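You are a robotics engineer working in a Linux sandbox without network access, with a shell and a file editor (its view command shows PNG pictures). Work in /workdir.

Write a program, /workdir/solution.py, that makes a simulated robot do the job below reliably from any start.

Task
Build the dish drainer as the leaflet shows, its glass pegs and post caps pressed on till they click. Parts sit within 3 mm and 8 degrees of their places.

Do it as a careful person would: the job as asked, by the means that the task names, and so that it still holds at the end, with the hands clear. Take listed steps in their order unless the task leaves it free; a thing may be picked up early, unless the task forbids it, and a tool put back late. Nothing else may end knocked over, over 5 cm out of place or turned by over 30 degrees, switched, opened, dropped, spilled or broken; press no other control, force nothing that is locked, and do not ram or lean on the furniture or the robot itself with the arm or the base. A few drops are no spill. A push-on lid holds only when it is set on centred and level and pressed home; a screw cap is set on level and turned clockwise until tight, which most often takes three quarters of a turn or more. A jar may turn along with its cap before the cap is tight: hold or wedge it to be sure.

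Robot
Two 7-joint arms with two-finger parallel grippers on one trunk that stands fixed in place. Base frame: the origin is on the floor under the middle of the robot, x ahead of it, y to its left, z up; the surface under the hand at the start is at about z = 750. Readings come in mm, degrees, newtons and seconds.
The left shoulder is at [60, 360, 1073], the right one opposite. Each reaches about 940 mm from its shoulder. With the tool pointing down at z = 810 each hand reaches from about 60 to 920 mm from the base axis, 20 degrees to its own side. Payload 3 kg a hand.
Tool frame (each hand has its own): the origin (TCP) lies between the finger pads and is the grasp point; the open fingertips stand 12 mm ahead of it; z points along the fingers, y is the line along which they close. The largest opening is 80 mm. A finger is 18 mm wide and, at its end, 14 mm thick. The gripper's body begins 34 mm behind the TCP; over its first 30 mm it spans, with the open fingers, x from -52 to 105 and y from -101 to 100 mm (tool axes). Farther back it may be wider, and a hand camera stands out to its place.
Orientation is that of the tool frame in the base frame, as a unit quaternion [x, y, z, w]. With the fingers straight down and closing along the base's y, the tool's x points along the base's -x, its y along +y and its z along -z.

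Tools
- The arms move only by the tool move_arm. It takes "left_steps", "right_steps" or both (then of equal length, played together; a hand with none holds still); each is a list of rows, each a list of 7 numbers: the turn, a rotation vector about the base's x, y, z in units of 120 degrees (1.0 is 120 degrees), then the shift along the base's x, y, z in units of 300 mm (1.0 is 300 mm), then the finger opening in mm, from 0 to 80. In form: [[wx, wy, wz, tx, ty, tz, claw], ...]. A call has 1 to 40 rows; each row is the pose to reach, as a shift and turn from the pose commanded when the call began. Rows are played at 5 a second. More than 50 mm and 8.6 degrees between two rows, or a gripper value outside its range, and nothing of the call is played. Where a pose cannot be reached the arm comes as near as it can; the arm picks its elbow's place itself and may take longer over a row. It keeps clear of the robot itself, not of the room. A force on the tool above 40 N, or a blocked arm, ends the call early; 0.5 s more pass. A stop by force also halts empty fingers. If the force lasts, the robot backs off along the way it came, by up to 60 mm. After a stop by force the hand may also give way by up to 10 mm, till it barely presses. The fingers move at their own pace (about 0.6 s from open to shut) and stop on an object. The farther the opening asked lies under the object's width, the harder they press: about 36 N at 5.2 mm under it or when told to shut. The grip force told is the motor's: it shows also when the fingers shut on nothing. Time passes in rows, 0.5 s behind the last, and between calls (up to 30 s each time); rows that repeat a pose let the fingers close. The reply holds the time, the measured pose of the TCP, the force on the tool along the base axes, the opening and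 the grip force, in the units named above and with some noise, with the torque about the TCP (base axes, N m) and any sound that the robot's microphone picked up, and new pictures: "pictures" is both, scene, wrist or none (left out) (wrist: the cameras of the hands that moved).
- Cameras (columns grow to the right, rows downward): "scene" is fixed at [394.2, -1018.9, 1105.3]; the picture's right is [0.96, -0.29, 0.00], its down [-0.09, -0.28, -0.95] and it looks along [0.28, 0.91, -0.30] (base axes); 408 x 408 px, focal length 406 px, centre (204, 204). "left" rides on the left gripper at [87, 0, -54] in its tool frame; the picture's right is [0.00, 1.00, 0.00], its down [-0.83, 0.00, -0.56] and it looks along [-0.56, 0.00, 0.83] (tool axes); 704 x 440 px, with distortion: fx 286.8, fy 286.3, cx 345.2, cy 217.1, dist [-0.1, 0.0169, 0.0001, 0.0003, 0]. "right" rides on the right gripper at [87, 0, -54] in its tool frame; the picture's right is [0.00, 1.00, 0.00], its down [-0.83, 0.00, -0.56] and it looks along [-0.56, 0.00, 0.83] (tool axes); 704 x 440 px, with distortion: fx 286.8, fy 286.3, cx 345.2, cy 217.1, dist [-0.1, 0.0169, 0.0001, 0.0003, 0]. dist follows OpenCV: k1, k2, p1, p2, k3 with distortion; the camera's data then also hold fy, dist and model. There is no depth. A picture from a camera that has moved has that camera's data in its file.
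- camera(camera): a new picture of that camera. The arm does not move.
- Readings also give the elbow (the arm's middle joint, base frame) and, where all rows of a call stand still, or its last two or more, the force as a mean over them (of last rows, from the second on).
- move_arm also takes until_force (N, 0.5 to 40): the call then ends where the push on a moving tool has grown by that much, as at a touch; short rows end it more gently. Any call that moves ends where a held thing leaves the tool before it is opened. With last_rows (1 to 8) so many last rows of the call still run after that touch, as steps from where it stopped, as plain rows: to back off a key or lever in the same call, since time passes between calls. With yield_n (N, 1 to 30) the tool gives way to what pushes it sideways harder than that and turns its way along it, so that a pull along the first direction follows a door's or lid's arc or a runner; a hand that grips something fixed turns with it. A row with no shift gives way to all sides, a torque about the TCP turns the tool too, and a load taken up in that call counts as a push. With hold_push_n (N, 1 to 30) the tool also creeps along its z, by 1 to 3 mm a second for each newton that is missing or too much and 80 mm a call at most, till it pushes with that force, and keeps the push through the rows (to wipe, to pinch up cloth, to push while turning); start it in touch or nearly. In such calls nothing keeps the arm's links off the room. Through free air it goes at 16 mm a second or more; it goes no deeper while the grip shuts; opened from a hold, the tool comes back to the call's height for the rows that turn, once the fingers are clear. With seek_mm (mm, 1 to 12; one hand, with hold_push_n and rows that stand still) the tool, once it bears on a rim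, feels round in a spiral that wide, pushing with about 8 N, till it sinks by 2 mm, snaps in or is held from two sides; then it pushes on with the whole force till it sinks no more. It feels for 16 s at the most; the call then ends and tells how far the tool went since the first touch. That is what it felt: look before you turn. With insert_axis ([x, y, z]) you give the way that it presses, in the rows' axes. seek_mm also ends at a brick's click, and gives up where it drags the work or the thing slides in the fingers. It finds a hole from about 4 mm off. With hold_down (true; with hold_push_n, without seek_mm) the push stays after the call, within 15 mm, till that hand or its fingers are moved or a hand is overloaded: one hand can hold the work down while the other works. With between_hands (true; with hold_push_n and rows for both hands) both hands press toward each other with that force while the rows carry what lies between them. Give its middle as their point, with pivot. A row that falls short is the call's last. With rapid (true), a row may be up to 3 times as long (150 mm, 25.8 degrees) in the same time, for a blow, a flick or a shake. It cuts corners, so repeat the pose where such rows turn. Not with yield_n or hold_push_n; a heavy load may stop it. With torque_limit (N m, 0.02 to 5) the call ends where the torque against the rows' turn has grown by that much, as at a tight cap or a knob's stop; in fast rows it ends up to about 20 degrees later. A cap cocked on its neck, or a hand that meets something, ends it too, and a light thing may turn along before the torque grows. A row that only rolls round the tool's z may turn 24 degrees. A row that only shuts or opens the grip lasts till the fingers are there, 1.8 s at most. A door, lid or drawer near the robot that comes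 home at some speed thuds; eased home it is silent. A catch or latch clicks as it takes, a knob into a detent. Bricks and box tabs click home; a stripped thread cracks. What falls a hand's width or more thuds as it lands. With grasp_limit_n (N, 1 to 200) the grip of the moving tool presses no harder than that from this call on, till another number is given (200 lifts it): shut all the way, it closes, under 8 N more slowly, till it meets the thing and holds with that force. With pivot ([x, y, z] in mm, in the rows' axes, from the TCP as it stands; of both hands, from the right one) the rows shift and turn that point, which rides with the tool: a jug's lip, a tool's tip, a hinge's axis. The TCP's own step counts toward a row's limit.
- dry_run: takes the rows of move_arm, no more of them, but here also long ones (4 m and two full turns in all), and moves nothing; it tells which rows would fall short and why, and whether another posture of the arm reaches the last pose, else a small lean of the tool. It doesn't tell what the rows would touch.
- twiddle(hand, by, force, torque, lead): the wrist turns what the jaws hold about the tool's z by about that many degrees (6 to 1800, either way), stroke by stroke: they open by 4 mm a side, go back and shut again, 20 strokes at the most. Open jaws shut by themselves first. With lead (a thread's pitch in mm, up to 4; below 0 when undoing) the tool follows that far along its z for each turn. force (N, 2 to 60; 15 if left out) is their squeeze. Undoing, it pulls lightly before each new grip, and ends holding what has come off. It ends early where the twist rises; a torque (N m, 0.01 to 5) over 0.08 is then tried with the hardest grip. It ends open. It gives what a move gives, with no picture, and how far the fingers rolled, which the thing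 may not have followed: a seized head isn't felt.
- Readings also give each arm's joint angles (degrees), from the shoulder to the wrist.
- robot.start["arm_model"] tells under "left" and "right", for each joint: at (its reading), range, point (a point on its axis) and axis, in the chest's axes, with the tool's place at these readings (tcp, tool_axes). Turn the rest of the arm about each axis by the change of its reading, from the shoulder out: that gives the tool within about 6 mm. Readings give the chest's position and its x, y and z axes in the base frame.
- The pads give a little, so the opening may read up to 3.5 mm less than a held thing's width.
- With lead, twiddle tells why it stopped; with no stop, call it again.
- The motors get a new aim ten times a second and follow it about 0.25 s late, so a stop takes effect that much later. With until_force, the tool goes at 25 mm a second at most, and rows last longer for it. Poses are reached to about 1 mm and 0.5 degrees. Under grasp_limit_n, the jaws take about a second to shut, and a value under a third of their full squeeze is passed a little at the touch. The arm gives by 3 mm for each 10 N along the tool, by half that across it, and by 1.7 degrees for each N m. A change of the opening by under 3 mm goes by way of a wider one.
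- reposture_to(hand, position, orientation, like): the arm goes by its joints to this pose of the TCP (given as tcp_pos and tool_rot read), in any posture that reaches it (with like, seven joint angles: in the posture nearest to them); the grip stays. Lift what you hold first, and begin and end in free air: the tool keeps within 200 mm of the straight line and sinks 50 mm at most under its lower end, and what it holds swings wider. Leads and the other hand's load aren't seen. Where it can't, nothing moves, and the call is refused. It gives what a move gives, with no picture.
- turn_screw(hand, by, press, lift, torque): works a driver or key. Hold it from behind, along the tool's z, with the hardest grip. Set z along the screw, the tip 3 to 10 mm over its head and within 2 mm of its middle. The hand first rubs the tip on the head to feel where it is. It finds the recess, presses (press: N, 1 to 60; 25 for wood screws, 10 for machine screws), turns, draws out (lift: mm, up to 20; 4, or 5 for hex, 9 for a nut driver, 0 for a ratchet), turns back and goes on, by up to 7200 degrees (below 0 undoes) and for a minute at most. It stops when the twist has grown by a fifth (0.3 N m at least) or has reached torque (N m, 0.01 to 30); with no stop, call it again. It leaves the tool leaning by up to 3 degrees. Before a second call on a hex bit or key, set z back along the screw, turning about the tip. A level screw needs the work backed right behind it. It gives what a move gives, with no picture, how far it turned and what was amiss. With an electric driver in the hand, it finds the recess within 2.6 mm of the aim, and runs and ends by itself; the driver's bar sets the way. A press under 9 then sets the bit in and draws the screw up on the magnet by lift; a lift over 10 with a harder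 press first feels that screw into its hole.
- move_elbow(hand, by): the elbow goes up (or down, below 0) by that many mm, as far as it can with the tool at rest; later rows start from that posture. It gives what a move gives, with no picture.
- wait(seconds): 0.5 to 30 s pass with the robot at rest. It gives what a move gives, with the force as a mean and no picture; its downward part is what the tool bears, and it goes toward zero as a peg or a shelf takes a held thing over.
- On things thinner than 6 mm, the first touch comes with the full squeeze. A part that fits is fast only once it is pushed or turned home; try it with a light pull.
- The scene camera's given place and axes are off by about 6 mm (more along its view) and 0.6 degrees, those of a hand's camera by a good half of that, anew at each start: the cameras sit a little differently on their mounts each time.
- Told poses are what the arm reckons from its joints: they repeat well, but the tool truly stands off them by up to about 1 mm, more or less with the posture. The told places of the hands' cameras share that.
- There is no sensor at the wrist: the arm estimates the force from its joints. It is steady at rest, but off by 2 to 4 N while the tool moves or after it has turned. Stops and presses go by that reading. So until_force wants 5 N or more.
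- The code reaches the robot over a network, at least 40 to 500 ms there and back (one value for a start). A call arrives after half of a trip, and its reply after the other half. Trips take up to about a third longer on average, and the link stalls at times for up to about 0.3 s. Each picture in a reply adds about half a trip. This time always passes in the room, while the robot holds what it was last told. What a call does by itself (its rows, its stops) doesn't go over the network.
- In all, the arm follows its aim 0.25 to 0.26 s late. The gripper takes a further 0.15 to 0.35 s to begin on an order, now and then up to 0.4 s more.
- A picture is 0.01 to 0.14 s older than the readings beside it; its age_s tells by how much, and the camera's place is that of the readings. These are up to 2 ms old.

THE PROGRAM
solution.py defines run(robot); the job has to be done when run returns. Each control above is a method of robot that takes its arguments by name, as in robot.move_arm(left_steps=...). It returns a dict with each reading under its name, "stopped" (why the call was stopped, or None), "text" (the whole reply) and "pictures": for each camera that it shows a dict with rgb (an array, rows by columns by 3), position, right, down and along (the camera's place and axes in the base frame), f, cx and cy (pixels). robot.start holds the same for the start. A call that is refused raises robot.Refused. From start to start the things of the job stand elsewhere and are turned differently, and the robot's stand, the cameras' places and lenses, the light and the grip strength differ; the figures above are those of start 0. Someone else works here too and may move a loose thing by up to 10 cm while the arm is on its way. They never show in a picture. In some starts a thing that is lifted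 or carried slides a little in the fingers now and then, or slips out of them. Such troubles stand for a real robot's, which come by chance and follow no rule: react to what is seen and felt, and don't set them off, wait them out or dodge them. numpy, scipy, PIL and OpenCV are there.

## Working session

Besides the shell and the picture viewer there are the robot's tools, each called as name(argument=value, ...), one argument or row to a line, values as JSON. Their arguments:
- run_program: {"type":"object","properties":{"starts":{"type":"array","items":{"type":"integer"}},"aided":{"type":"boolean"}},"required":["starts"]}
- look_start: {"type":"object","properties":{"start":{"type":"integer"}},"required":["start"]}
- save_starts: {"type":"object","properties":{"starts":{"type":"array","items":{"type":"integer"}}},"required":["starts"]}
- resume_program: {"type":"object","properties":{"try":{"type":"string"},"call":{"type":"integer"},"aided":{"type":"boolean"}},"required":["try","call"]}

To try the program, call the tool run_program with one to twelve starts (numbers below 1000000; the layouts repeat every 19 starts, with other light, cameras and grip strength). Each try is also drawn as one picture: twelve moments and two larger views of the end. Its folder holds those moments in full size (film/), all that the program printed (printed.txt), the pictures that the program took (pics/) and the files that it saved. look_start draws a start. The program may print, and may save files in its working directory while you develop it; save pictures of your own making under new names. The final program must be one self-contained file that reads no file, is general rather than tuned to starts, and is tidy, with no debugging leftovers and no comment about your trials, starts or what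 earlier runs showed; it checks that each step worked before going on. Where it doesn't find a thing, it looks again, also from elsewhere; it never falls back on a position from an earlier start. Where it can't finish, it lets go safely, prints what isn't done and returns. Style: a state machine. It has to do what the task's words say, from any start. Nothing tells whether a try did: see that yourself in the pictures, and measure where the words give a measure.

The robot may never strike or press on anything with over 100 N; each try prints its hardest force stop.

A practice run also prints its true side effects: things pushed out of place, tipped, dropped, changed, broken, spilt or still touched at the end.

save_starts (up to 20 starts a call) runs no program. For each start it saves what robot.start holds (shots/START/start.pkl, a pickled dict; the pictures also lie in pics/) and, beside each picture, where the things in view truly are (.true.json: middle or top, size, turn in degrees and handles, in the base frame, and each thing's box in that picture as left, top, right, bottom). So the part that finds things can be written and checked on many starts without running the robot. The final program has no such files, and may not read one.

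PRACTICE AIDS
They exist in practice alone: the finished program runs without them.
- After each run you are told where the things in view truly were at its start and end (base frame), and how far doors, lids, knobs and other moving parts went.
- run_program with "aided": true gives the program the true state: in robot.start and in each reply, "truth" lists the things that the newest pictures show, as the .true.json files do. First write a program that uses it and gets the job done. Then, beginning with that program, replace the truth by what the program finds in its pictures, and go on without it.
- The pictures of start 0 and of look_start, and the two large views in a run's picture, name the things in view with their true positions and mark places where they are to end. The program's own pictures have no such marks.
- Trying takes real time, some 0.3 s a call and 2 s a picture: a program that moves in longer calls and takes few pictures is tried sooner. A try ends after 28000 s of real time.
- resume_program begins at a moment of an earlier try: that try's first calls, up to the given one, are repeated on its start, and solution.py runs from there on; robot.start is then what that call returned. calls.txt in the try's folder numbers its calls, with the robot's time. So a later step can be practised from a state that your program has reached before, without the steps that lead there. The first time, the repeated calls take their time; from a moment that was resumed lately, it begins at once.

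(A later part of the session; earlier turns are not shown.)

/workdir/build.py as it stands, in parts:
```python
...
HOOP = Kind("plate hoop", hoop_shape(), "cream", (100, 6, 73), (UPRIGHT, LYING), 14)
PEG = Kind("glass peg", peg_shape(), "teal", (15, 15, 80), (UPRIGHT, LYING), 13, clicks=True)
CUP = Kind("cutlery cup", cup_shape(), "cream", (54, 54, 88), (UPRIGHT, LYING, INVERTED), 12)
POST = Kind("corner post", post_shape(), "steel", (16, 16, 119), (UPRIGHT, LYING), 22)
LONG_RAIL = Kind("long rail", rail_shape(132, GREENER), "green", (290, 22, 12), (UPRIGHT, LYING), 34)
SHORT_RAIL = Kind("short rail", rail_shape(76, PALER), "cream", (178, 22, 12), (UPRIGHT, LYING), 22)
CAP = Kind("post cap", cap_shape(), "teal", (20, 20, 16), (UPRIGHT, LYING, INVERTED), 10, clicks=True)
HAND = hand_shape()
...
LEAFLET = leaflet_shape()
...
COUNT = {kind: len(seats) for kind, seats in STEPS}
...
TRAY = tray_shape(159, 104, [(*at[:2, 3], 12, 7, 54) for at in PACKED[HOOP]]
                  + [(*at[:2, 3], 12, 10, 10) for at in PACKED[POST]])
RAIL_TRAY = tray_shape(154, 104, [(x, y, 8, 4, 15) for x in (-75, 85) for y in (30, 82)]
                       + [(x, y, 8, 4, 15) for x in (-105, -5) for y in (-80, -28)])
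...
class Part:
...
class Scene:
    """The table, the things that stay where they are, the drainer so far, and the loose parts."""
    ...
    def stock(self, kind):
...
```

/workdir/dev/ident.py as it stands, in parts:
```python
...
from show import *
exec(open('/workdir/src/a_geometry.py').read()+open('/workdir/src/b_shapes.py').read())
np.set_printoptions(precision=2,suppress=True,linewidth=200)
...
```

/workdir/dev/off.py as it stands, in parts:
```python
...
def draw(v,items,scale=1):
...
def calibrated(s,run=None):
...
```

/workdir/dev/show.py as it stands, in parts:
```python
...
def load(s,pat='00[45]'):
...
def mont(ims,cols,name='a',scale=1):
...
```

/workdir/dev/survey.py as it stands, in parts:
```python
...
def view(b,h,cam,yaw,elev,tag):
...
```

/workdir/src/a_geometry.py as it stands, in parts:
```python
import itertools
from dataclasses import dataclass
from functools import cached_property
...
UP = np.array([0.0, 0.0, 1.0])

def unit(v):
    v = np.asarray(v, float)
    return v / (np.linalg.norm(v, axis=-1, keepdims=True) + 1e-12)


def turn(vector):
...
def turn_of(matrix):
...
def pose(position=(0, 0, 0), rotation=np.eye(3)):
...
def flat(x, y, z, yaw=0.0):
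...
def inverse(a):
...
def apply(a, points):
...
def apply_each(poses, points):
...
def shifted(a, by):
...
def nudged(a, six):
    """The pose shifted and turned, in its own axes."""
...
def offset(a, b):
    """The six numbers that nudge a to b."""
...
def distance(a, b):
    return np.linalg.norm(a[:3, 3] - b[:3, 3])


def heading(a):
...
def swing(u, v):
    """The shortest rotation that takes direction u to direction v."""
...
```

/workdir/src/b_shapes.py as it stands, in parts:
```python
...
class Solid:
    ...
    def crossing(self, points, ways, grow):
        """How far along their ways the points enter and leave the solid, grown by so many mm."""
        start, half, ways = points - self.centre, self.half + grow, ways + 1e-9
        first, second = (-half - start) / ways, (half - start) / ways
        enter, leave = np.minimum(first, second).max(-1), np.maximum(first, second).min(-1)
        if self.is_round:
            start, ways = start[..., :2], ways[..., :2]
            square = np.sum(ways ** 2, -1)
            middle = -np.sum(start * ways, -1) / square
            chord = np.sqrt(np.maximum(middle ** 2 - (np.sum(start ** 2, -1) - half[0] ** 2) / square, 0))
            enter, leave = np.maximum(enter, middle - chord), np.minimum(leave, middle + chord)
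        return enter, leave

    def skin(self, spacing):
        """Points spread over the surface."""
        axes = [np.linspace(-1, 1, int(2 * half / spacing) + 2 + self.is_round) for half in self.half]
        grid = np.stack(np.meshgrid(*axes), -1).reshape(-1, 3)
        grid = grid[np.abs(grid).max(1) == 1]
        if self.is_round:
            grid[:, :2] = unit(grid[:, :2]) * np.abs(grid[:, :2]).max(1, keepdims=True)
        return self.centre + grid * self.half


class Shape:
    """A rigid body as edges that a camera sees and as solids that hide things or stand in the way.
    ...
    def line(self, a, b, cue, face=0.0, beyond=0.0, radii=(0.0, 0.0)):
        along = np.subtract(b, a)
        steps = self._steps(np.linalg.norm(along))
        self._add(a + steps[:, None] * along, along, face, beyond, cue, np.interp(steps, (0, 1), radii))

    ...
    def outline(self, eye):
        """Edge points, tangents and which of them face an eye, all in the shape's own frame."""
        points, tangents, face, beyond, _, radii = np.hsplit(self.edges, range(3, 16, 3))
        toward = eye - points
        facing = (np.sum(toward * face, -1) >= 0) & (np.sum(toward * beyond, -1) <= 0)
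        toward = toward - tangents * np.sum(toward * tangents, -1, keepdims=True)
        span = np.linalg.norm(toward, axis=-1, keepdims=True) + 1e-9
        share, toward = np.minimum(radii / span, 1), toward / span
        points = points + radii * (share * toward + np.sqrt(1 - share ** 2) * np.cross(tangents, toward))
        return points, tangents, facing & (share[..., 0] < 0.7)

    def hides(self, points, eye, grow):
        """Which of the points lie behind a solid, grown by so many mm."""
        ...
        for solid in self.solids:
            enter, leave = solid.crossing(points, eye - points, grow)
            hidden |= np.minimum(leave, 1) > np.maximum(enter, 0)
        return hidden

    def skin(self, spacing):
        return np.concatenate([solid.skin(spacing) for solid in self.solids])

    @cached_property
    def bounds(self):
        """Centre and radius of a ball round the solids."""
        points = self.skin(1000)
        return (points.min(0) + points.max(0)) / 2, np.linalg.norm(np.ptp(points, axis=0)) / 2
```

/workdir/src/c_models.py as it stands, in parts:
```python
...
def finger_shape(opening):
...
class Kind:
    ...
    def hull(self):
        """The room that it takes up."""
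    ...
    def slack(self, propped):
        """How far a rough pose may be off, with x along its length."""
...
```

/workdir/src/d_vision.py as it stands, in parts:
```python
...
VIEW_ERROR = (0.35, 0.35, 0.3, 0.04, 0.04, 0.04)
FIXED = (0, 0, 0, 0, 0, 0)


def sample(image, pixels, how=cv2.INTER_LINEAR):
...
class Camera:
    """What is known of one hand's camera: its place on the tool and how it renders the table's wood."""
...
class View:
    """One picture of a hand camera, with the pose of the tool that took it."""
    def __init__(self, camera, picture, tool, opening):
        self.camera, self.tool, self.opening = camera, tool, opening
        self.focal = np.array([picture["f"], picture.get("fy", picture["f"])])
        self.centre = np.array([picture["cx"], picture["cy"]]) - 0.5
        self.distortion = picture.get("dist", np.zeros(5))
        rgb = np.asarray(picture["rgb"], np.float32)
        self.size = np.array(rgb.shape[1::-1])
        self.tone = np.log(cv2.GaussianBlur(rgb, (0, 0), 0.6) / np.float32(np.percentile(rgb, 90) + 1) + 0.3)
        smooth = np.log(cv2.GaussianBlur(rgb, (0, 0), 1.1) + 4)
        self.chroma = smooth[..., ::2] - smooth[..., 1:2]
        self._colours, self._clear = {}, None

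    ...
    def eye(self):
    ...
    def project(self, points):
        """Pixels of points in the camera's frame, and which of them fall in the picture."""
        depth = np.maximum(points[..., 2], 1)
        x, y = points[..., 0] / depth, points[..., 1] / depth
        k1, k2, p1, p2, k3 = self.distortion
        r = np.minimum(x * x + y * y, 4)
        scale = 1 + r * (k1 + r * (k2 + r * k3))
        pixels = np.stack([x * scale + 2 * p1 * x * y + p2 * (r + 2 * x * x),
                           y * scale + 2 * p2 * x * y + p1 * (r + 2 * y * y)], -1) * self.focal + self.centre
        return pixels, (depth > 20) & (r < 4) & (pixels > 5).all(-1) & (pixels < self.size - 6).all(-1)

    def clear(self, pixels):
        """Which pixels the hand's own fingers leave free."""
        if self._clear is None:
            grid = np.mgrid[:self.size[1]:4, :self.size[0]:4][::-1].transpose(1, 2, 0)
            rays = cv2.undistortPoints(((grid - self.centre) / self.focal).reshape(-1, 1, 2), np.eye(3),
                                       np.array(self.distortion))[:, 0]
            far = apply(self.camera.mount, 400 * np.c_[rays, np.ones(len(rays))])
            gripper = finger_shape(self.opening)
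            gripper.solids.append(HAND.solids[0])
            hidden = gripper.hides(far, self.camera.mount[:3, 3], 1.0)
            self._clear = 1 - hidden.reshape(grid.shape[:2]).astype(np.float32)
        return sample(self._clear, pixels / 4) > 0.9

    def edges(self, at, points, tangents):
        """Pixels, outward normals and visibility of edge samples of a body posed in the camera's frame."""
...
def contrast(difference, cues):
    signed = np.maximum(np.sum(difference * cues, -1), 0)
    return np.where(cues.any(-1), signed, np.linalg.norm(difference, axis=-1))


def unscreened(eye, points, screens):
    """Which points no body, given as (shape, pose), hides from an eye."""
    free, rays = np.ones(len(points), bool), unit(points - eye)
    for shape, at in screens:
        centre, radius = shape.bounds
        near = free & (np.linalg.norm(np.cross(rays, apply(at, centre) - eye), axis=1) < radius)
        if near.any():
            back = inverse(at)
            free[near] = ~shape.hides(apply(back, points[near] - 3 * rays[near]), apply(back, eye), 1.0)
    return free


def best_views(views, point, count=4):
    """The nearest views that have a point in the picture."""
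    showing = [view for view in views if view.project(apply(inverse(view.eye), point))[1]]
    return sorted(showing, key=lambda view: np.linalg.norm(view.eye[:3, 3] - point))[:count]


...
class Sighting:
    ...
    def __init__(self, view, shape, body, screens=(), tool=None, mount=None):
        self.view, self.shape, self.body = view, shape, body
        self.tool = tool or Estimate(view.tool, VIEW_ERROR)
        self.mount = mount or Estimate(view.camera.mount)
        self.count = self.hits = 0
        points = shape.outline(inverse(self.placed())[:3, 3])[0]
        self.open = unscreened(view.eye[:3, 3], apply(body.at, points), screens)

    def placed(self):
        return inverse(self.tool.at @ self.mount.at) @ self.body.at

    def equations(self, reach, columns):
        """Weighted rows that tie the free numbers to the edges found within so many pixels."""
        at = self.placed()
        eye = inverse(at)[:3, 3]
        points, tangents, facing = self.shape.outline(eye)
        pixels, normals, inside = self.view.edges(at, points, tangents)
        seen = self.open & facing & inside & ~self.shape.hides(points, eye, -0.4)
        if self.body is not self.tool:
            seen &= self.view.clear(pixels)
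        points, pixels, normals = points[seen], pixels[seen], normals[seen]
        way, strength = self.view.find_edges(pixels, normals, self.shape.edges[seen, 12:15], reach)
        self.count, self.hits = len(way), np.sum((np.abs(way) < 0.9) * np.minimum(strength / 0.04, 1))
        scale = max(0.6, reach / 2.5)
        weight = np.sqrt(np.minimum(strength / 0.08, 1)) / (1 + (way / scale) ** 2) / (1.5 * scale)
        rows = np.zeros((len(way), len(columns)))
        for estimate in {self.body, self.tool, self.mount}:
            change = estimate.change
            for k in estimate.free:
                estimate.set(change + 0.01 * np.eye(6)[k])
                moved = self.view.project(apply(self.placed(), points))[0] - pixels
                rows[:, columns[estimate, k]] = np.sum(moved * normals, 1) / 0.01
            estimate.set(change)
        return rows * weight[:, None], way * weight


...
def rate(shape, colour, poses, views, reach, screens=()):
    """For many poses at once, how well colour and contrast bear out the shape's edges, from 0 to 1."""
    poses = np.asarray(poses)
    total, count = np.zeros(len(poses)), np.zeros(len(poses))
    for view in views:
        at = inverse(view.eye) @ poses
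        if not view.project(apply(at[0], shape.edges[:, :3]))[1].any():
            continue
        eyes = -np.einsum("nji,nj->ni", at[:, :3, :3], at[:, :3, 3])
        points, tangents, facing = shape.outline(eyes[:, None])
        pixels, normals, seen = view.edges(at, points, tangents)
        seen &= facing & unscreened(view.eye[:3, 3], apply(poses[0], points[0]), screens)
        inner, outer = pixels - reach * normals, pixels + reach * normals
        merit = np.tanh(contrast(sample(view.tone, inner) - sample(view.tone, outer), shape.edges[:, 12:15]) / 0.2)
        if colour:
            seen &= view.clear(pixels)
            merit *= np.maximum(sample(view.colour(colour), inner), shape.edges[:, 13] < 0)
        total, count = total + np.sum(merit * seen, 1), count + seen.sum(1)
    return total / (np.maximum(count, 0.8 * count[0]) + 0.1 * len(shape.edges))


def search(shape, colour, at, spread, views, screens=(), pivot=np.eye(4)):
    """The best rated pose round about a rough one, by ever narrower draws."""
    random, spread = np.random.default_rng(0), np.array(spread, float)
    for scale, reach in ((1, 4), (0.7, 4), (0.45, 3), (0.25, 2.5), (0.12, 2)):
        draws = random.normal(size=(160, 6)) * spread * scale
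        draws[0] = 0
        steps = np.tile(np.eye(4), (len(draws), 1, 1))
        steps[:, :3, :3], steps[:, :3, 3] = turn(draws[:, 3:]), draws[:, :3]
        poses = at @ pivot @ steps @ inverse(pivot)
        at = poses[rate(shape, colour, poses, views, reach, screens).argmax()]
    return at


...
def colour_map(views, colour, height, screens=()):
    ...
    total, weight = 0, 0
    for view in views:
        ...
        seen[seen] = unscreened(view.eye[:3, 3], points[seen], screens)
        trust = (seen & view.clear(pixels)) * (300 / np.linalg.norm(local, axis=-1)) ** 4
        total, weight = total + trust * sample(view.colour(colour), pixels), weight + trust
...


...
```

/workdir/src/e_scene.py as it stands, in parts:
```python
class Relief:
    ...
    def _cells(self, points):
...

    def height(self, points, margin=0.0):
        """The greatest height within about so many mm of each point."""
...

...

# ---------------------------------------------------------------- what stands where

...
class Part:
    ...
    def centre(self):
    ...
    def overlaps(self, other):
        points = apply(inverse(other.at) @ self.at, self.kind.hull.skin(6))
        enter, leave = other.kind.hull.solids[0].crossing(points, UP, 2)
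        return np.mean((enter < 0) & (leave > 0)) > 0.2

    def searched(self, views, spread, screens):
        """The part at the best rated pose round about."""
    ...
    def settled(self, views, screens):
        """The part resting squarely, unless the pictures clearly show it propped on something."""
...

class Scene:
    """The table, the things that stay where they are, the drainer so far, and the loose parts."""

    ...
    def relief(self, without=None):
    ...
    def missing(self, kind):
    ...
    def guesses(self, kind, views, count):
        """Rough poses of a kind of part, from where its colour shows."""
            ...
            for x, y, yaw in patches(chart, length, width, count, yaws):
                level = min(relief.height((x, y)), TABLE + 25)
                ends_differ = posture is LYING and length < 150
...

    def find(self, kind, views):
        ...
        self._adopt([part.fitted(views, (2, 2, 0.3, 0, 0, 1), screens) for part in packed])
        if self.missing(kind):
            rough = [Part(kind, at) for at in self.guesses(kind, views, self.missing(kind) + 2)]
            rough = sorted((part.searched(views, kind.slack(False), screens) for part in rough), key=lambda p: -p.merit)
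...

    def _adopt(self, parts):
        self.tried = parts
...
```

```bash
tail -16 /tmp/bash_jobs.1000/a7c308af39a1/stdout; cd /workdir/dev; export OMP_NUM_THREADS=1; cat >> off.py <<'EOF'
KINDS={k.name:k for k in COUNT}
def scene_of(s):
    b,g,t,tr,lf,ps=pickle.load(open(f'/workdir/dev/cache/scene{s}.pkl','rb'));sc=Scene();sc.base,sc.ground,sc.table=b,g,t
    sc.trays=list(zip((TRAY,RAIL_TRAY),tr));sc.leaflet=[(LEAFLET,lf)];sc.loose=[Part(KINDS[n],a) for n,a in ps];return sc
EOF
cat > t.py <<'EOF'
from off import *
D,c,vs,B=calibrated(12);sc=scene_of(12)
print([p.centre for p in sc.stock(CAP)])
mont([draw(v,[(p.kind.shape,p.at) for p in sc.stock(CAP)]) for v in (vs[3],)],1)
EOF
python t.py
```

```text
        1    0.000    0.000   53.674   53.674 {built-in method builtins.exec}
        1    0.000    0.000   53.674   53.674 <string>:1(<module>)
        1    0.006    0.006   53.674   53.674 /workdir/dev/det.py:3(one)
        7    0.001    0.000   47.747    6.821 /workdir/build.py:960(find)
      672    0.796    0.001   37.277    0.055 /workdir/build.py:672(rate)
       99    0.061    0.001   35.687    0.360 /workdir/build.py:693(search)
       96    0.003    0.000   34.473    0.359 /workdir/build.py:839(searched)
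155186/73834    0.072    0.000   22.445    0.000 {built-in method builtins.sorted}
       68    0.000    0.000   22.406    0.329 /workdir/build.py:967(<genexpr>)
   290123   18.636    0.000   18.636    0.000 {method 'reduce' of 'numpy.ufunc' objects}
       38    0.001    0.000   15.603    0.411 /workdir/build.py:851(settled)
     3895    0.944    0.000   14.349    0.004 /workdir/build.py:545(edges)
    27916    6.884    0.000   13.784    0.000 /workdir/build.py:521(project)
     4206    5.473    0.001   11.994    0.003 /workdir/build.py:200(outline)


[array([778.32,  -5.83, 758.44]), array([430.61, -33.68, 758.17]), array([ 840.13, -251.35,  759.57])]
```

View /workdir/view/a.png

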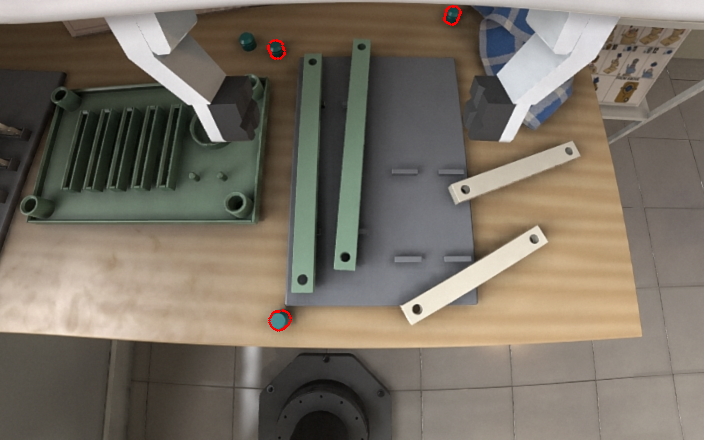

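```bash
cd /workdir && python - <<'EOF'
p='src/a_geometry.py';s=open(p).read()
s=s.replace('''def unit(v):
    v = np.asarray(v, float)
    return v / (np.linalg.norm(v, axis=-1, keepdims=True) + 1e-12)
''','''def dot(u, v):
    return np.einsum("...i,...i", u, v)


def norm(v):
    return np.sqrt(dot(v, v))


def unit(v):
    return v / (norm(v)[..., None] + 1e-12)
''').replace('np.linalg.norm(a[:3, 3] - b[:3, 3])','norm(a[:3, 3] - b[:3, 3])')
open(p,'w').write(s)
p='src/b_shapes.py';s=open(p).read()
s=s.replace("(np.sum(toward * face, -1) >= 0) & (np.sum(toward * beyond, -1) <= 0)\n","(dot(toward, face) >= 0) & (dot(toward, beyond) <= 0)\n        if not radii.any():\n            return np.broadcast_to(points, toward.shape), tangents, facing\n")
s=s.replace("np.sum(toward * tangents, -1, keepdims=True)","dot(toward, tangents)[..., None]").replace("np.linalg.norm(toward, axis=-1, keepdims=True)","norm(toward)[..., None]").replace('np.linalg.norm(','norm(')
s=s.replace("np.sum(ways ** 2, -1)","dot(ways, ways)").replace("np.sum(start * ways, -1)","dot(start, ways)").replace("np.sum(start ** 2, -1)","dot(start, start)")
s=s.replace('''    @cached_property
    def bounds''','''    @cached_property
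    def sketch(self):
        """The same shape with fewer edge samples."""
        shape = Shape()
        shape.edges = self.edges[::len(self.edges) // 110 + 1]
        return shape

    @cached_property
    def bounds''')
open(p,'w').write(s)
p='src/d_vision.py';s=open(p).read()
s=s.replace('''        pixels = np.stack([x * scale + 2 * p1 * x * y + p2 * (r + 2 * x * x),
                           y * scale + 2 * p2 * x * y + p1 * (r + 2 * y * y)], -1) * self.focal + self.centre
        return pixels, (depth > 20) & (r < 4) & (pixels > 5).all(-1) & (pixels < self.size - 6).all(-1)
''','''        u = (x * (scale + 2 * p1 * y + 2 * p2 * x) + p2 * r) * self.focal[0] + self.centre[0]
        v = (y * (scale + 2 * p1 * y + 2 * p2 * x) + p1 * r) * self.focal[1] + self.centre[1]
        inside = (u > 5) & (v > 5) & (u < self.size[0] - 6) & (v < self.size[1] - 6)
        return np.stack([u, v], -1), inside & (depth > 20) & (r < 4)
''')
s=s.replace("np.sum(difference * cues, -1)","dot(difference, cues)").replace("np.linalg.norm(difference, axis=-1)","norm(difference)").replace("np.linalg.norm(np.cross(rays, apply(at, centre) - eye), axis=1)","norm(np.cross(rays, apply(at, centre) - eye))").replace("np.linalg.norm(local, axis=-1)","norm(local)").replace("np.linalg.norm(view","norm(view").replace("np.sum(moved * normals, 1)","dot(moved, normals)")
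s=s.replace("poses[rate(shape, colour,","poses[rate(shape.sketch, colour,").replace("size=(160, 6)","size=(25 * np.count_nonzero(spread), 6)")
open(p,'w').write(s)
p='src/e_scene.py';s=open(p).read()
a=s.index('        if self.missing(kind):\n');b=s.index('    def _adopt')
s=s[:a]+'''        if not self.missing(kind):
            return
        rough = [Part(kind, at).searched(views, kind.slack(False), screens)
                 for at in self.guesses(kind, views, self.missing(kind) + 2)]
        rough.sort(key=lambda part: -part.merit)
        found = []
        while rough and len(found) < self.missing(kind) + 2:
            rivals = [part for part in rough if norm(part.centre - rough[0].centre) < 15]
            found.append(best_of(rivals, views, screens))
            rough = [part for part in rough if part not in rivals]
        self._adopt(found)

'''+s[b:]
s=s.replace('''class Scene:''','''def best_of(rivals, views, screens):
    """The best settled one of several rough poses of a part."""
    rivals = sorted(rivals, key=lambda part: -part.merit)[:3]
    return max((part.settled(views, screens) for part in rivals), key=lambda part: part.merit)


class Scene:''')
open(p,'w').write(s)
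EOF
cd dev; export OMP_NUM_THREADS=1; (python det.py > det.out 2>&1 &) ; cd ..; grep -h "^at \|^lift" runs/006_start4/printed.txt | cut -d'F' -f1 | cut -d'r' -f3- | paste - - | head -14
```

```text
 [ 0.1  0.7 -0.4] [-0.1  0.1  0.2] 	 [0.3 0.6 0.5] [-0.2  0.1  0.1] 
 [-0.3 -0.8 -0.8] [ 0.  -0.2 -0.2] 	 [-1.   0.3  0.5] [0.2 0.  0.1] 
 [0.5 0.6 0.6] [-0.2  0.2 -0. ] 	 [-0.6 -0.1 -1.1] [-0.1  0.2 -0. ] 
 [0.2 0.  0.5] [ 0.1  0.1 -0. ] 	 [ 0.  -0.5  0.5] [ 0.1  0.1 -0. ] 
 [-0.3 -0.5  0.4] [ 0.2  0.  -0. ] 	 [-0.4 -0.1 -0.2] [ 0.2  0.  -0. ] 
 [ 0.2 -0.   0.4] [-0.1 -0.   0.2] 	 [-0.6 -0.8  0.4] [-0.   0.1  0.2] 
 [  6.8   3.5 113. ] [ 4.5 -1.6  1.7] 	 [ 7.7  5.8 68.1] [ 7.7 -2.1  2.4] 
 [-0.3  0.8 -0.2] [-0.2 -0.1  0.5] 	 [-0.1  0.   0.3] [ 0.  -0.2 -0.1] 
 [ 0.  -0.8  0.7] [ 0.3 -0.2  0. ] 	 [-0.6  0.7  0. ] [0. 0. 0.] 
 [-0.6  0.3  0.6] [ 0.  -0.2 -0.2] 	 [0.1 0.2 0.5] [-0.2  0.5 -0.2] 
 [0.5 0.  0.4] [-0.5 -0.1  0. ] 	 [-0.1 -0.1 -0.6] [-0.1  0.3  0.1] 
 [ 0.2 -0.2 -0.5] [ 0.3 -0.4  0. ] 	 [-0.  -0.6  0.3] [-0.2 -0.1 -0.1] 
 [ 0.4  0.4 -1.1] [-0.3  0.1  0.4] 	 [-0.5 -0.3  0. ] [-0.2  0.1 -0.1] 
 [-0.2 -0.2  0.3] [-0.  -0.1  0.3] 	 [ 0.1 -0.5 -1.9] [0.  0.  0.3] 
```

```bash
cd /workdir && cat > solution.py <<'EOF'
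import numpy as np
def run(robot):
    np.set_printoptions(precision=1,suppress=True,linewidth=200)
    c=np.array(robot.start['right_tcp_pos'])
    def go(d,n=1,hold=0,**kw):
        nonlocal c
        d=np.array(d,float);rows=[[0,0,0,*(d*min(k,n)/n/300),80] for k in range(1,n+1+hold)]
        o=robot.move_arm(right_steps=np.array(rows).tolist(),**kw);c=c+d;return np.array(o['right_tcp_pos'])
    for d in ([60,0,0],[0,80,0],[0,0,-60],[0,0,-20]):
        print(d,*[go(*a)-c for a in ((d,3),([0,0,0],1,2),([0,0,0],1,5))])
    print('down2',*[go([0,0,-2],1,1)-c for k in range(8)])
    print('x.3',*[go([.3,0,0],1,1)-c for k in range(8)])
    for d in ([-60,0,0],[0,-80,0],[60,60,0],[0,0,40],[0,0,-40]):
        t=c+d;p=go(d,3);e=[p-t]
        for k in range(5): p=go(t-p,1,1);e.append(p-t)
        print('fix',*e)
    o=robot.move_elbow(hand='right',by=300);print(o['text'][-420:],o['right_tcp_pos']-p)
EOF
```

```text
(no output)
```

run_program(
  starts=[4],
  aided=true,
)

```text
start 4: the program ran to its end; ended at 77 s after 59 calls; force stops 0; side effects: none; picture: runs/008_start4/film.png
truly, at the start (base frame, mm): drainer base middle [561.0, -29.0, 766.0], turned 169.0 degrees; plate hoop middle [452.0, 215.0, 795.0], turned 1.0 degrees; plate hoop middle [497.0, 216.0, 795.0], turned 1.0 degrees; plate hoop middle [542.0, 217.0, 795.0], turned 1.0 degrees; plate hoop middle [587.0, 218.0, 795.0], turned 1.0 degrees; plate hoop middle [632.0, 219.0, 795.0], turned 1.0 degrees; cutlery cup middle [434.0, 450.0, 794.0], turned 174.0 degrees; corner post middle [447.0, 321.0, 817.0], turned 91.0 degrees; corner post middle [499.0, 322.0, 817.0], turned 91.0 degrees; corner post middle [551.0, 323.0, 817.0], turned 91.0 degrees; corner post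 middle [603.0, 325.0, 817.0], turned 91.0 degrees; long rail middle [541.0, -202.0, 772.0], turned -3.0 degrees; short rail middle [497.0, -473.0, 756.0], turned -133.0 degrees; long rail middle [538.0, -254.0, 772.0], turned -3.0 degrees; short rail middle [473.0, -363.0, 772.0], turned -93.0 degrees; glass peg middle [655.0, 326.0, 798.0], turned 91.0 degrees
truly, at the end (base frame, mm): drainer base middle [561.0, -29.0, 766.0], turned 169.0 degrees; plate hoop middle [452.0, 215.0, 795.0], turned 1.0 degrees; plate hoop middle [497.0, 216.0, 795.0], turned 1.0 degrees; plate hoop middle [542.0, 217.0, 795.0], turned 1.0 degrees; plate hoop middle [587.0, 218.0, 795.0], turned 1.0 degrees; plate hoop middle [632.0, 219.0, 795.0], turned 1.0 degrees; cutlery cup middle [434.0, 450.0, 794.0], turned 174.0 degrees; corner post middle [447.0, 321.0, 817.0], turned 91.0 degrees; corner post middle [499.0, 322.0, 817.0], turned 91.0 degrees; corner post middle [551.0, 323.0, 817.0], turned 91.0 degrees; corner post middle [603.0, 325.0, 817.0], turned 91.0 degrees; long rail middle [541.0, -202.0, 772.0], turned -3.0 degrees; short rail middle [497.0, -473.0, 756.0], turned -133.0 degrees; long rail middle [538.0, -254.0, 772.0], turned -3.0 degrees; short rail middle [473.0, -363.0, 772.0], turned -93.0 degrees; glass peg middle [655.0, 326.0, 798.0], turned 91.0 degrees
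[60, 0, 0] [-0.3 -0.6  0.3] [-0.5 -0.6  0.2] [-0.5 -0.6  0.2]
[0, 80, 0] [ 0.  -0.8 -0.6] [-0.1 -0.7 -0.5] [-0.2 -0.7 -0.5]
[0, 0, -60] [-0.1 -0.6 -0.1] [-0.1 -0.6 -0.1] [-0.1 -0.6 -0.1]
[0, 0, -20] [-0.2 -0.4  0.3] [-0.2 -0.5  0.2] [-0.2 -0.5  0.2]
down2 [ 0.  -0.5 -0.1] [-0.2 -0.5 -0.3] [ 0.1 -0.4 -0.2] [-0.2 -0.4  0. ] [ 0.  -0.6  0. ] [-0.1 -0.5  0. ] [-0.1 -0.6  0. ] [-0.2 -0.6  0.1]
x.3 [-0.5 -0.6  0.2] [-0.8 -0.6  0.2] [-1.1 -0.6  0.2] [-0.5 -1.1  0.1] [-0.1 -0.2  0.2] [-0.4 -0.2  0.2] [-0.1 -0.9  0. ] [-0.4 -0.8  0.1]
fix [-0.7 -0.9  0. ] [0.4 0.3 0. ] [0.4 0.3 0. ] [-0.1 -0.6  0. ] [-0.2  0.9 -0.1] [-0.1 -0.5 -0.1]
fix [-0.1 -0.8  0.1] [0.2 0.4 0.2] [0.2 0.4 0.2] [-0.3 -0.8  0.1] [-0.6  0.7 -0.9] [0.2 0.1 0.3]
fix [-0.4  0.4 -0.2] [ 0.3 -0.8 -0.3] [ 0.3 -0.7  0.7] [-0.1  0.7 -0.4] [-0.8 -0.2  0.6] [ 0.5  0.1 -0.3]
fix [-0.2 -0.4  0.1] [-0.2 -0.4 -0.1] [ 0.3  0.7 -0.3] [ 0.  -0.5  0.9] [-0.2 -0.3 -0.4] [ 0.4  0.6 -0.2]
fix [ 0.  -0.4  0.9] [ 0.4 -0.4 -0.5] [-1.2  0.1 -0.8] [0.5 0.6 0.3] [-0.3 -0.5  0.2] [0.6 0.6 0.4]
7.8]
right_tool_rot: [0.0, 1.0, 0.0, 0.0]
right_force: [1.4, 1.0, -0.6]
right_torque: [0.02, 0.11, -0.01]
right_gripper_width: 80.0
right_gripper_force: 0.0
right_joint angles: [9.3, 9.5, 8.3, 135.4, -2.4, 35.1, 19.4]
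right_elbow: [188.9, -327.1, 1371.1]
right hand out of reach, approached as far as the arm can: row 1
chest position: [-0.1, -0.0, 1073.1]
chest axes: [[1.0, 0.0, 0.0], [0.0, 1.0, 0.0], [0.0, 0.0, 1.0]] [-0.1 -0.1 -0.1]
```

```bash
cd /workdir && cut -d'|' -f1,7- dev/det.out | sed 's/L\[.*\] ...//' | paste - - ; cd dev; python - <<'EOF'
from off import *
log=pickle.load(open('../runs/007_start5/log.pkl','rb'))
print([round(float(norm(turn_of(Rotation.from_quat(a['right_tool_rot']).as_matrix()@(turn((0,0,yaw))@np.diag([-1.,1,-1])).T)))) for p,yaw,pitch,a,b,d in log])
print([[k for k in x if 'reach' in k]+[x['stopped']] for x in (log[3][4],log[22][4])])
EOF
cd ..; cat > src/f_arm.py <<'EOF'
# ---------------------------------------------------------------- the arms

DOWN = np.diag([-1.0, 1.0, -1.0])


class Blocked(Exception):
    """A move ended short of its goal."""


class Dropped(Exception):
    """The fingers have lost what they held."""


def tool_pose(position, yaw=0.0, pitch=0.0):
    """At yaw 0 the camera looks ahead; pitch turns it further down."""
    return pose(position, turn((0, 0, yaw)) @ turn((0, pitch, 0)) @ DOWN)


def camera_pose(position, yaw, pitch):
    """The tool's pose that puts its camera at a position."""
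    return tool_pose(position, yaw, pitch) @ pose(-Camera.NOMINAL[:3, 3])


def excess(value, easy, limit):
    """A cost that grows from nothing at easy, and is endless beyond the limit."""
    share = np.maximum((value - easy) / (limit - easy), 0)
    return np.where(share > 1, np.inf, 2 * share ** 2)


class Arm:
    """One arm with its gripper and camera."""

    def __init__(self, robot, side):
        self.robot, self.side, self.sign = robot, side, 1 if side == "left" else -1
        self.shoulder = np.add(robot.start["chest position"], robot.start["arm_model"][side]["point"][0])
        self.rest = tool_pose((300, self.sign * 380, 1050))
        self.camera = Camera()
        self.reply = robot.start
        self.bias = np.eye(4)
        self.opening = 80.0
        self.held_width = 0.0
        self.heard = ""

    def read(self, name):
        return self.reply[f"{self.side}_{name}"]

    @property
    def at(self):
        return pose(self.read("tcp_pos"), Rotation.from_quat(self.read("tool_rot")).as_matrix()) @ self.bias

    @property
    def width(self):
        return self.read("gripper_width")

    def posture(self, poses):
        """For each pose of the tool, how awkward it is with the elbow up, and points round the wrist and elbow."""
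        z = poses[:, :3, 2]
        head = poses[:, :3, 3] - 207 * z - self.shoulder
        outward = unit(head * [1, 1, 0])
        link = radial = unit(outward - z * dot(outward, z)[:, None])
        for _ in range(8):
            wrist = head - 88 * link
            span, outward = norm(wrist), unit(wrist * [1, 1, 0])
            slope = np.arccos(np.clip((span ** 2 + 392.8 ** 2 - 326.6 ** 2) / (785.6 * span), -1, 1))
            slope = (slope - np.arcsin(wrist[:, 2] / span))[:, None]
            forearm = np.cos(slope + 0.21) * outward - np.sin(slope + 0.21) * UP
            across = forearm - z * dot(forearm, z)[:, None]
            link = unit(link + unit(across) * np.sign(dot(across, radial))[:, None])
        side, hinge = np.cross(UP, outward), np.cross(link, z)
        bend = np.degrees(np.arctan2(dot(forearm, link), dot(forearm, z)))
        roll = np.degrees(np.arccos(np.clip(dot(side, hinge), -1, 1)))
        twist = -self.sign * np.degrees(np.arctan2(dot(poses[:, :3, 0], hinge), -dot(poses[:, :3, 0], link)))
        cost = (excess(span, 620, 708) + excess(span, 340, 225) + excess(bend, 25, 5) + excess(roll, 20, 85)
                + excess(np.abs((twist + 225) % 360 - 180), 100, 146))
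        elbow = wrist - 392.8 * (np.cos(slope) * outward - np.sin(slope) * UP) - 170 * side * dot(z, side)[:, None]
        points = [wrist - 65 * UP, wrist + 135 * hinge, wrist - 135 * hinge, wrist + 100 * hinge - 55 * UP,
                  wrist - 100 * hinge - 55 * UP, elbow + 115 * side]
        return cost, np.stack(points, 1) + self.shoulder

    def path(self, poses, step=45.0):
        """Poses no more than a row apart that lead through the given ones, round the way that the wrist allows."""
        keys = []
        for at in poses:
            lean = swing(-UP, at[:3, 2])
            bearing = np.degrees(np.arctan2(*(at[:3, 3] - self.shoulder)[1::-1])) - 45 * self.sign
            yaw = bearing + (heading(lean.T @ at[:3, :3] @ DOWN) - bearing + 180) % 360 - 180
            keys.append(np.r_[at[:3, 3], turn_of(lean), yaw])
        between = []
        for a, b in zip(keys, keys[1:]):
            count = max(norm((b - a)[:3]) / step, (norm((b - a)[3:6]) + abs(b[6] - a[6])) / 8)
            between.extend(np.linspace(a, b, int(count) + 2)[1:])
        return [pose(key[:3], turn(key[3:6]) @ turn((0, 0, key[6])) @ DOWN) for key in between]

    def _steps(self, path):
        start = self.at
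        rows = [[*turn_of(at[:3, :3] @ start[:3, :3].T) / 120, *(at - start)[:3, 3] / 300, self.opening] for at in path]
        return {f"{self.side}_steps": np.array(rows).tolist()}

    def _take(self, reply):
        self.reply = reply
        self.heard += str(reply.get("heard", ""))
        if self.held_width and self.width < 2:
            self.held_width = 0.0
            raise Dropped

    def play(self, path, **options):
        """Send a path; false if it was stopped."""
        for first in range(0, len(path), 22):
            self._take(self.robot.move_arm(**self._steps(path[first:first + 22]), **options))
            if self.reply["stopped"]:
                return False
        return True

    def reaches(self, poses):
        return "fall short" not in self.robot.dry_run(**self._steps(self.path([self.at, *poses])[::-3][::-1]))["text"]

    def move(self, *poses, step=45.0, **options):
        if not self.play(self.path([self.at, *poses], step), **options):
            raise Blocked(self.reply["stopped"])
        miss = offset(self.at, poses[-1])
        if norm(miss[:3]) > 6 or norm(miss[3:]) > 3:
            raise Blocked(f"the {self.side} arm fell short")

    def touch(self, goal, force):
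        """Move slowly until the goal or a touch; true at a touch."""
        return not self.play(self.path([self.at, goal], 4), until_force=force)

    def push(self, force, rows, **options):
        self.play([self.at] * rows, hold_push_n=force, insert_axis=[0, 0, -1], **options)

    def settle(self, goal, points=((0, 0, 0),), within=0.5):
        """Correct the pose until points that ride with the tool stand over their places."""
        for _ in range(5):
            if norm((apply(self.at, points) - apply(goal, points)) * [1, 1, 0.5]).max() < within:
                return
            self.play([nudged(self.at, 0.65 * offset(self.at, goal))] * 2)

    def raise_elbow(self):
        """The elbow stays where earlier moves left it; put it back on top."""
        side = unit(np.cross(UP, apply(self.at, (0, 0, -207)) - self.shoulder))
        if abs(dot(side, self.read("elbow") - self.shoulder)) > 35 and abs(dot(side, self.at[:3, 2])) < 0.2:
            self._take(self.robot.move_elbow(hand=self.side, by=200))

    def open(self, opening):
        self.opening, self.held_width = float(min(opening, 80)), 0.0
        for _ in range(3):
            self.play([self.at] * 2)
            if abs(self.width - self.opening) < 1.5:
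                return

    def shut(self):
        self.opening = 0.0
        self.play([self.at] * 3)

    def look(self):
        self.play([self.at] * 2, pictures="wrist")
        picture = self.reply["pictures"][self.side]
        axes = Rotation.from_matrix(np.transpose([picture[name] for name in ("right", "down", "along")])).as_matrix()
        told, read = pose(picture["position"], axes) @ inverse(Camera.NOMINAL), self.at @ inverse(self.bias)
        self.bias = inverse(read) @ pose((told + read)[:3, 3] / 2, told[:3, :3])
        return View(self.camera, picture, self.at, self.width)


EOF
cat > src/g_plan.py <<'EOF'
# ---------------------------------------------------------------- planning

HAND_POINTS = HAND.skin(13)
FINGER_MARGINS, FINGER_COSTS = (1.25, 2.5, 5, 9), np.array([3.0, 1.5, 0.4, 0.0])
TIP_CLEARANCE = 1.3


@dataclass
class Grip:
    """A way to hold a part: the tool in the part's frame, the width there, and how much higher it would still hold."""
    at: np.ndarray
    width: float
    slack: float
    cost: float


def grips(kind, spots, width, slack, spin=0, cost=0.0):
    """The grips at spots (x, z, cost), at every tilt that keeps the hand off the part."""
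    found, points = [], kind.shape.skin(4)
    for (x, z, more), tilt in itertools.product(spots, range(-165, 181, 15)):
        at = flat(0, 0, 0, spin) @ tool_pose((x, 0, z), 0, tilt)
        if not HAND.holds(apply(inverse(at), points), 2).any():
            found.append(Grip(at, width, slack, cost + more))
    return found


GRIPS = {
    HOOP: grips(HOOP, [(0, 58, 0)], 6, 8) + grips(HOOP, [(0, 52, 0)], 19, 12.5, spin=90, cost=2),
    PEG: grips(PEG, [(0, 64, 0), (0, 70, 0.4), (0, 40, 0.6)], 13, 8),
    CUP: grips(CUP, [(0, 74, 0), (0, 81, 0.4), (0, 67, 0.3), (0, 44, 0.6)], 54, 8) + grips(CUP, [(0, 16, 1)], 49, 8),
    POST: grips(POST, [(0, 101, 0)], 9, 8) + grips(POST, [(0, 73, 0.5), (0, 50, 0.8)], 16, 9),
    LONG_RAIL: grips(LONG_RAIL, [(x, 6, abs(x) / 40) for x in range(-75, 76, 15)], 22, 15),
    SHORT_RAIL: grips(SHORT_RAIL, [(x, 6, abs(x) / 40) for x in range(-60, 61, 15)], 22, 15),
    CAP: grips(CAP, [(0, 13.5, 0), (0, 15.5, 0.3), (0, 8, 0.5), (0, 1, 1)], 20, 8),
}


def alike(kind, at):
    """The poses that a part cannot be told apart in."""
    return np.array([at @ flat(0, 0, 0, spin) for spin in range(0, 360, 15 if kind.is_round else 180)])


def lean(poses):
    """How far the tool is from pointing straight down."""
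    return np.degrees(np.arccos(np.clip(-poses[..., 2, 2], -1, 1)))


def hand_cost(arm, relief, poses):
    """How awkward and how cramped each pose is for the arm and the hand; endless where it cannot be had."""
    cost, joints = arm.posture(poses)
    cost[relief.depth(joints, [12])[0] > 0] = np.inf
    possible = np.isfinite(cost)
    clear = relief.depth(apply_each(poses[possible], HAND_POINTS), (6, 12, 22)) < [[-3], [-6], [-12]]
    cost[possible] += np.array([np.inf, 2.0, 0.6, 0.0])[clear.sum(0)]
    return cost


def release_cost(arm, relief, poses, width):
    cost = hand_cost(arm, relief, poses) + excess(lean(poses), 0, 62) + lean(poses) / 20
    clear = relief.depth(apply_each(poses, finger_shape(width + 8).skin(5)), FINGER_MARGINS) < -0.5
    return cost + np.r_[np.inf, FINGER_COSTS][clear.sum(0)]


@dataclass
class Transfer:
    """One pick and place: the tool's pose at the pick, and the pose that the part is to get."""
    cost: float
    arm: Arm
    part: Part
    grasp: np.ndarray
    grip: np.ndarray        # the tool in the part's frame once the fingers have squared it
    width: float
    opening: float
    goal: np.ndarray = None


def grasps(arm, relief, part):
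    """The ways in which an arm can take up a part, the best first."""
    at, tries = part.at, []
    if part.kind.is_round and part.tilt > 1:
        at = at @ flat(0, 0, 0, np.degrees(np.arctan2(at[2, 1], at[2, 0])))
    for frame, grip in itertools.product(alike(part.kind, at), GRIPS[part.kind]):
        tool = frame @ grip.at
        if lean(tool) < 62 and abs(tool[2, 1]) < (0.25 if part.kind.is_round else 0.72):
            level = pose(tool[:3, 3], swing(tool[:3, 1], tool[:3, 1] * [1, 1, 0]) @ tool[:3, :3])
            tries.append((grip, tool, level))
    found = []
    for width, gap in itertools.product({grip.width for grip, _, _ in tries}, (8, 4.5)):
        group = [entry for entry in tries if entry[0].width == width]
        points = apply_each(np.array([level for _, _, level in group]), finger_shape(width + 2 * gap).skin(5))
        squeezed = apply_each(np.array([level for _, _, level in group]), finger_shape(width).skin(5))
        rises = np.maximum(relief.depth(points, FINGER_MARGINS), relief.depth(squeezed, [0])) + TIP_CLEARANCE
        for (grip, tool, level), rise in zip(group, np.maximum(rises.T, 0)):
            costs = FINGER_COSTS + 1.5 * excess(rise, 0.4 * grip.slack, grip.slack)
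            cost = costs.min() + grip.cost + 3 * abs(tool[2, 1]) + (8 - gap) / 5 + lean(level) / 30
            if np.isfinite(cost):
                grasp = shifted(level, rise[costs.argmin()] * UP)
                held = inverse(part.at) @ tool @ inverse(level) @ grasp
                found.append(Transfer(cost, arm, part, grasp, held, width, width + 2 * gap))
    if found:
        for transfer, cost in zip(found, hand_cost(arm, relief, np.array([transfer.grasp for transfer in found]))):
            transfer.cost += cost
    return sorted((transfer for transfer in found if np.isfinite(transfer.cost)), key=lambda t: t.cost)


def best_transfer(choices, relief, goals):
    """Of several grasps, the one that best brings the part to one of the goals."""
    best = None
    for choice in sorted(choices, key=lambda t: t.cost):
        if best and choice.cost >= best.cost - 0.3:
            break
        near = goals[lean(goals @ choice.grip) < 62]
        if len(near):
            costs = choice.cost + release_cost(choice.arm, relief, near @ choice.grip, choice.width)
            if costs.min() < (best.cost if best else np.inf):
                best = replace(choice, cost=costs.min(), goal=near[costs.argmin()])
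    return best


def route(arm, relief, goal, load=np.zeros((0, 3))):
    """Poses that lead up, across and down to a goal, no higher than the things on the way call for."""
    start, best = arm.at, None
    tips = np.vstack([finger_shape(arm.width).skin(9), finger_shape(arm.opening).skin(9), load])
    aside = (520, arm.sign * 200, (start[2, 3] + goal[2, 3]) / 2)
    for toll, via in ((0, []), (60, [pose(aside, start[:3, :3]), pose(aside, goal[:3, :3])])):
        path = np.array([start, *arm.path([start, *via, goal], 12)])
        rise = np.max([relief.depth(apply_each(path, tips), [15])[0],
                       relief.depth(apply_each(path, HAND_POINTS), [4])[0],
                       relief.depth(arm.posture(path)[1], [0])[0]], 0)
        rise[np.cumprod(rise > 500) > 0] = 0
        height = np.max(path[:, 2, 3] + rise) + 22
        if best is None or height + toll < best[0]:
            best = height + toll, height, via
    _, height, via = best
    if height > 1180:
        raise Blocked("no clear way")
    up, *across = (shifted(at, max(height - at[2, 3], 0) * UP) for at in (start, *via, goal))
    return [up, up] * bool(height > start[2, 3]) + across + [across[-1], goal] * bool(height > goal[2, 3])


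def viewpoints(arm, relief, target, distances, elevations):
    """Poses from which an arm's camera sees a point, with their costs and the directions of view."""
    poses, ways, extra = [], [], []
    for span, elevation, yaw, lower in itertools.product(distances, elevations, range(0, 360, 15), (0, 12, 24)):
        ways.append(turn((0, 0, yaw)) @ turn((0, elevation, 0)) @ [1, 0, 0])
        poses.append(camera_pose(target - span * ways[-1], yaw, max(elevation - 70, 0) - lower))
        extra.append((span - distances[0]) / 60 + lower / 30 + (np.inf if lower and elevation + lower > 75 else 0))
    poses = np.array(poses)
    cost = hand_cost(arm, relief, poses) + extra
    cost[relief.depth(apply_each(poses, finger_shape(80).skin(9)), [15])[0] > -15] = np.inf
    return poses, cost, np.array(ways)


EOF
python - <<'EOF'
p='src/e_scene.py';s=open(p).read()
a=s.index('    def height(');b=s.index('# ---------------------------------------------------------------- what stands')
s=s[:a]+'''    def height(self, points, margins):
        """For each margin, the greatest height within about so many mm of each point."""
        while len(self.layers) <= round(max(margins) / self.STEP):
            form = cv2.MORPH_RECT if len(self.layers) % 2 == 0 else cv2.MORPH_CROSS
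            self.layers.append(cv2.dilate(self.layers[-1], cv2.getStructuringElement(form, (3, 3))))
        cells = self._cells(np.asarray(points)) @ [self.layers[0].shape[1], 1]
        return np.array([self.layers[round(margin / self.STEP)].take(cells) for margin in margins])

    def depth(self, points, margins):
        """For each margin, how far each set of points has to rise to be clear."""
        return (self.height(points, margins) - points[..., 2]).max(-1)


'''+s[b:]
s=s.replace('relief.height((x, y))','relief.height((x, y), [0])[0]')
s=s.replace('''        enter, leave = other.kind.hull.solids[0].crossing(points, UP, 2)
        return np.mean((enter < 0) & (leave > 0)) > 0.2''','''        return other.kind.hull.holds(points, 2).mean() > 0.2''')
open(p,'w').write(s)
p='src/b_shapes.py';s=open(p).read()
s=s.replace('''    def skin(self, spacing):
        return np.conc''','''    def holds(self, points, grow):
        """Which of the points lie in a solid, grown by so many mm."""
        crossings = [solid.crossing(points, UP, grow) for solid in self.solids]
        return np.any([(enter < 0) & (leave > 0) for enter, leave in crossings], 0)

    def skin(self, spacing):
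        return np.conc''')
open(p,'w').write(s)
p='src/a_geometry.py';s=open(p).read()
s=s.replace('import dataclass','import dataclass, replace')
open(p,'w').write(s)
p='src/d_vision.py';s=open(p).read()
s=s.replace('''        self.open = unscreened(view.eye[:3, 3], apply(body.at, points), screens)
''','''        self.open = unscreened(view.eye[:3, 3], apply(body.at, points), screens)
        if body is not tool:
            self.open &= ~view.gripper.hides(apply(inverse(view.tool) @ body.at, points), view.camera.mount[:3, 3], -0.4)
''')
s=s.replace('''        if self.body is not self.tool:
            seen &= self.view.clear(pixels)
''','''        seen &= self.view.clear(pixels) | (norm(points - eye) < IN_HAND)
''')
s=s.replace('''            seen &= view.clear(pixels)
''','''            seen &= view.clear(pixels) | (norm(points - eyes[:, None]) < IN_HAND)
''')
s=s.replace('''            gripper = finger_shape(self.opening)
            gripper.solids.append(HAND.solids[0])
            hidden = gripper.hides(''','''            hidden = self.gripper.hides(''')
s=s.replace('''        self.camera, self.tool, self.opening = camera, tool, opening
''','''        self.camera, self.tool = camera, tool
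        self.gripper = finger_shape(opening)
        self.gripper.solids.append(HAND.solids[0])
''')
s=s.replace('''FIXED = (0, 0, 0, 0, 0, 0)
''','''FIXED = (0, 0, 0, 0, 0, 0)
IN_HAND = 125                   # what is nearer to a camera than this lies between its fingers
''')
open(p,'w').write(s)
EOF
```

```text
[0, 0, 0, 12, 0, 10, 0, 0, 0, 1, 0, 0, 0, 0, 1, 1, 1, 1, 0, 0, 0, 0, 0, 1, 0, 1, 1, 0, 0, 0, 0, 21, 0, 0, 0, 0]
[['right hand out of reach, approached as far as the arm can', None], ['right hand out of reach, approached as far as the arm can', None]]
```

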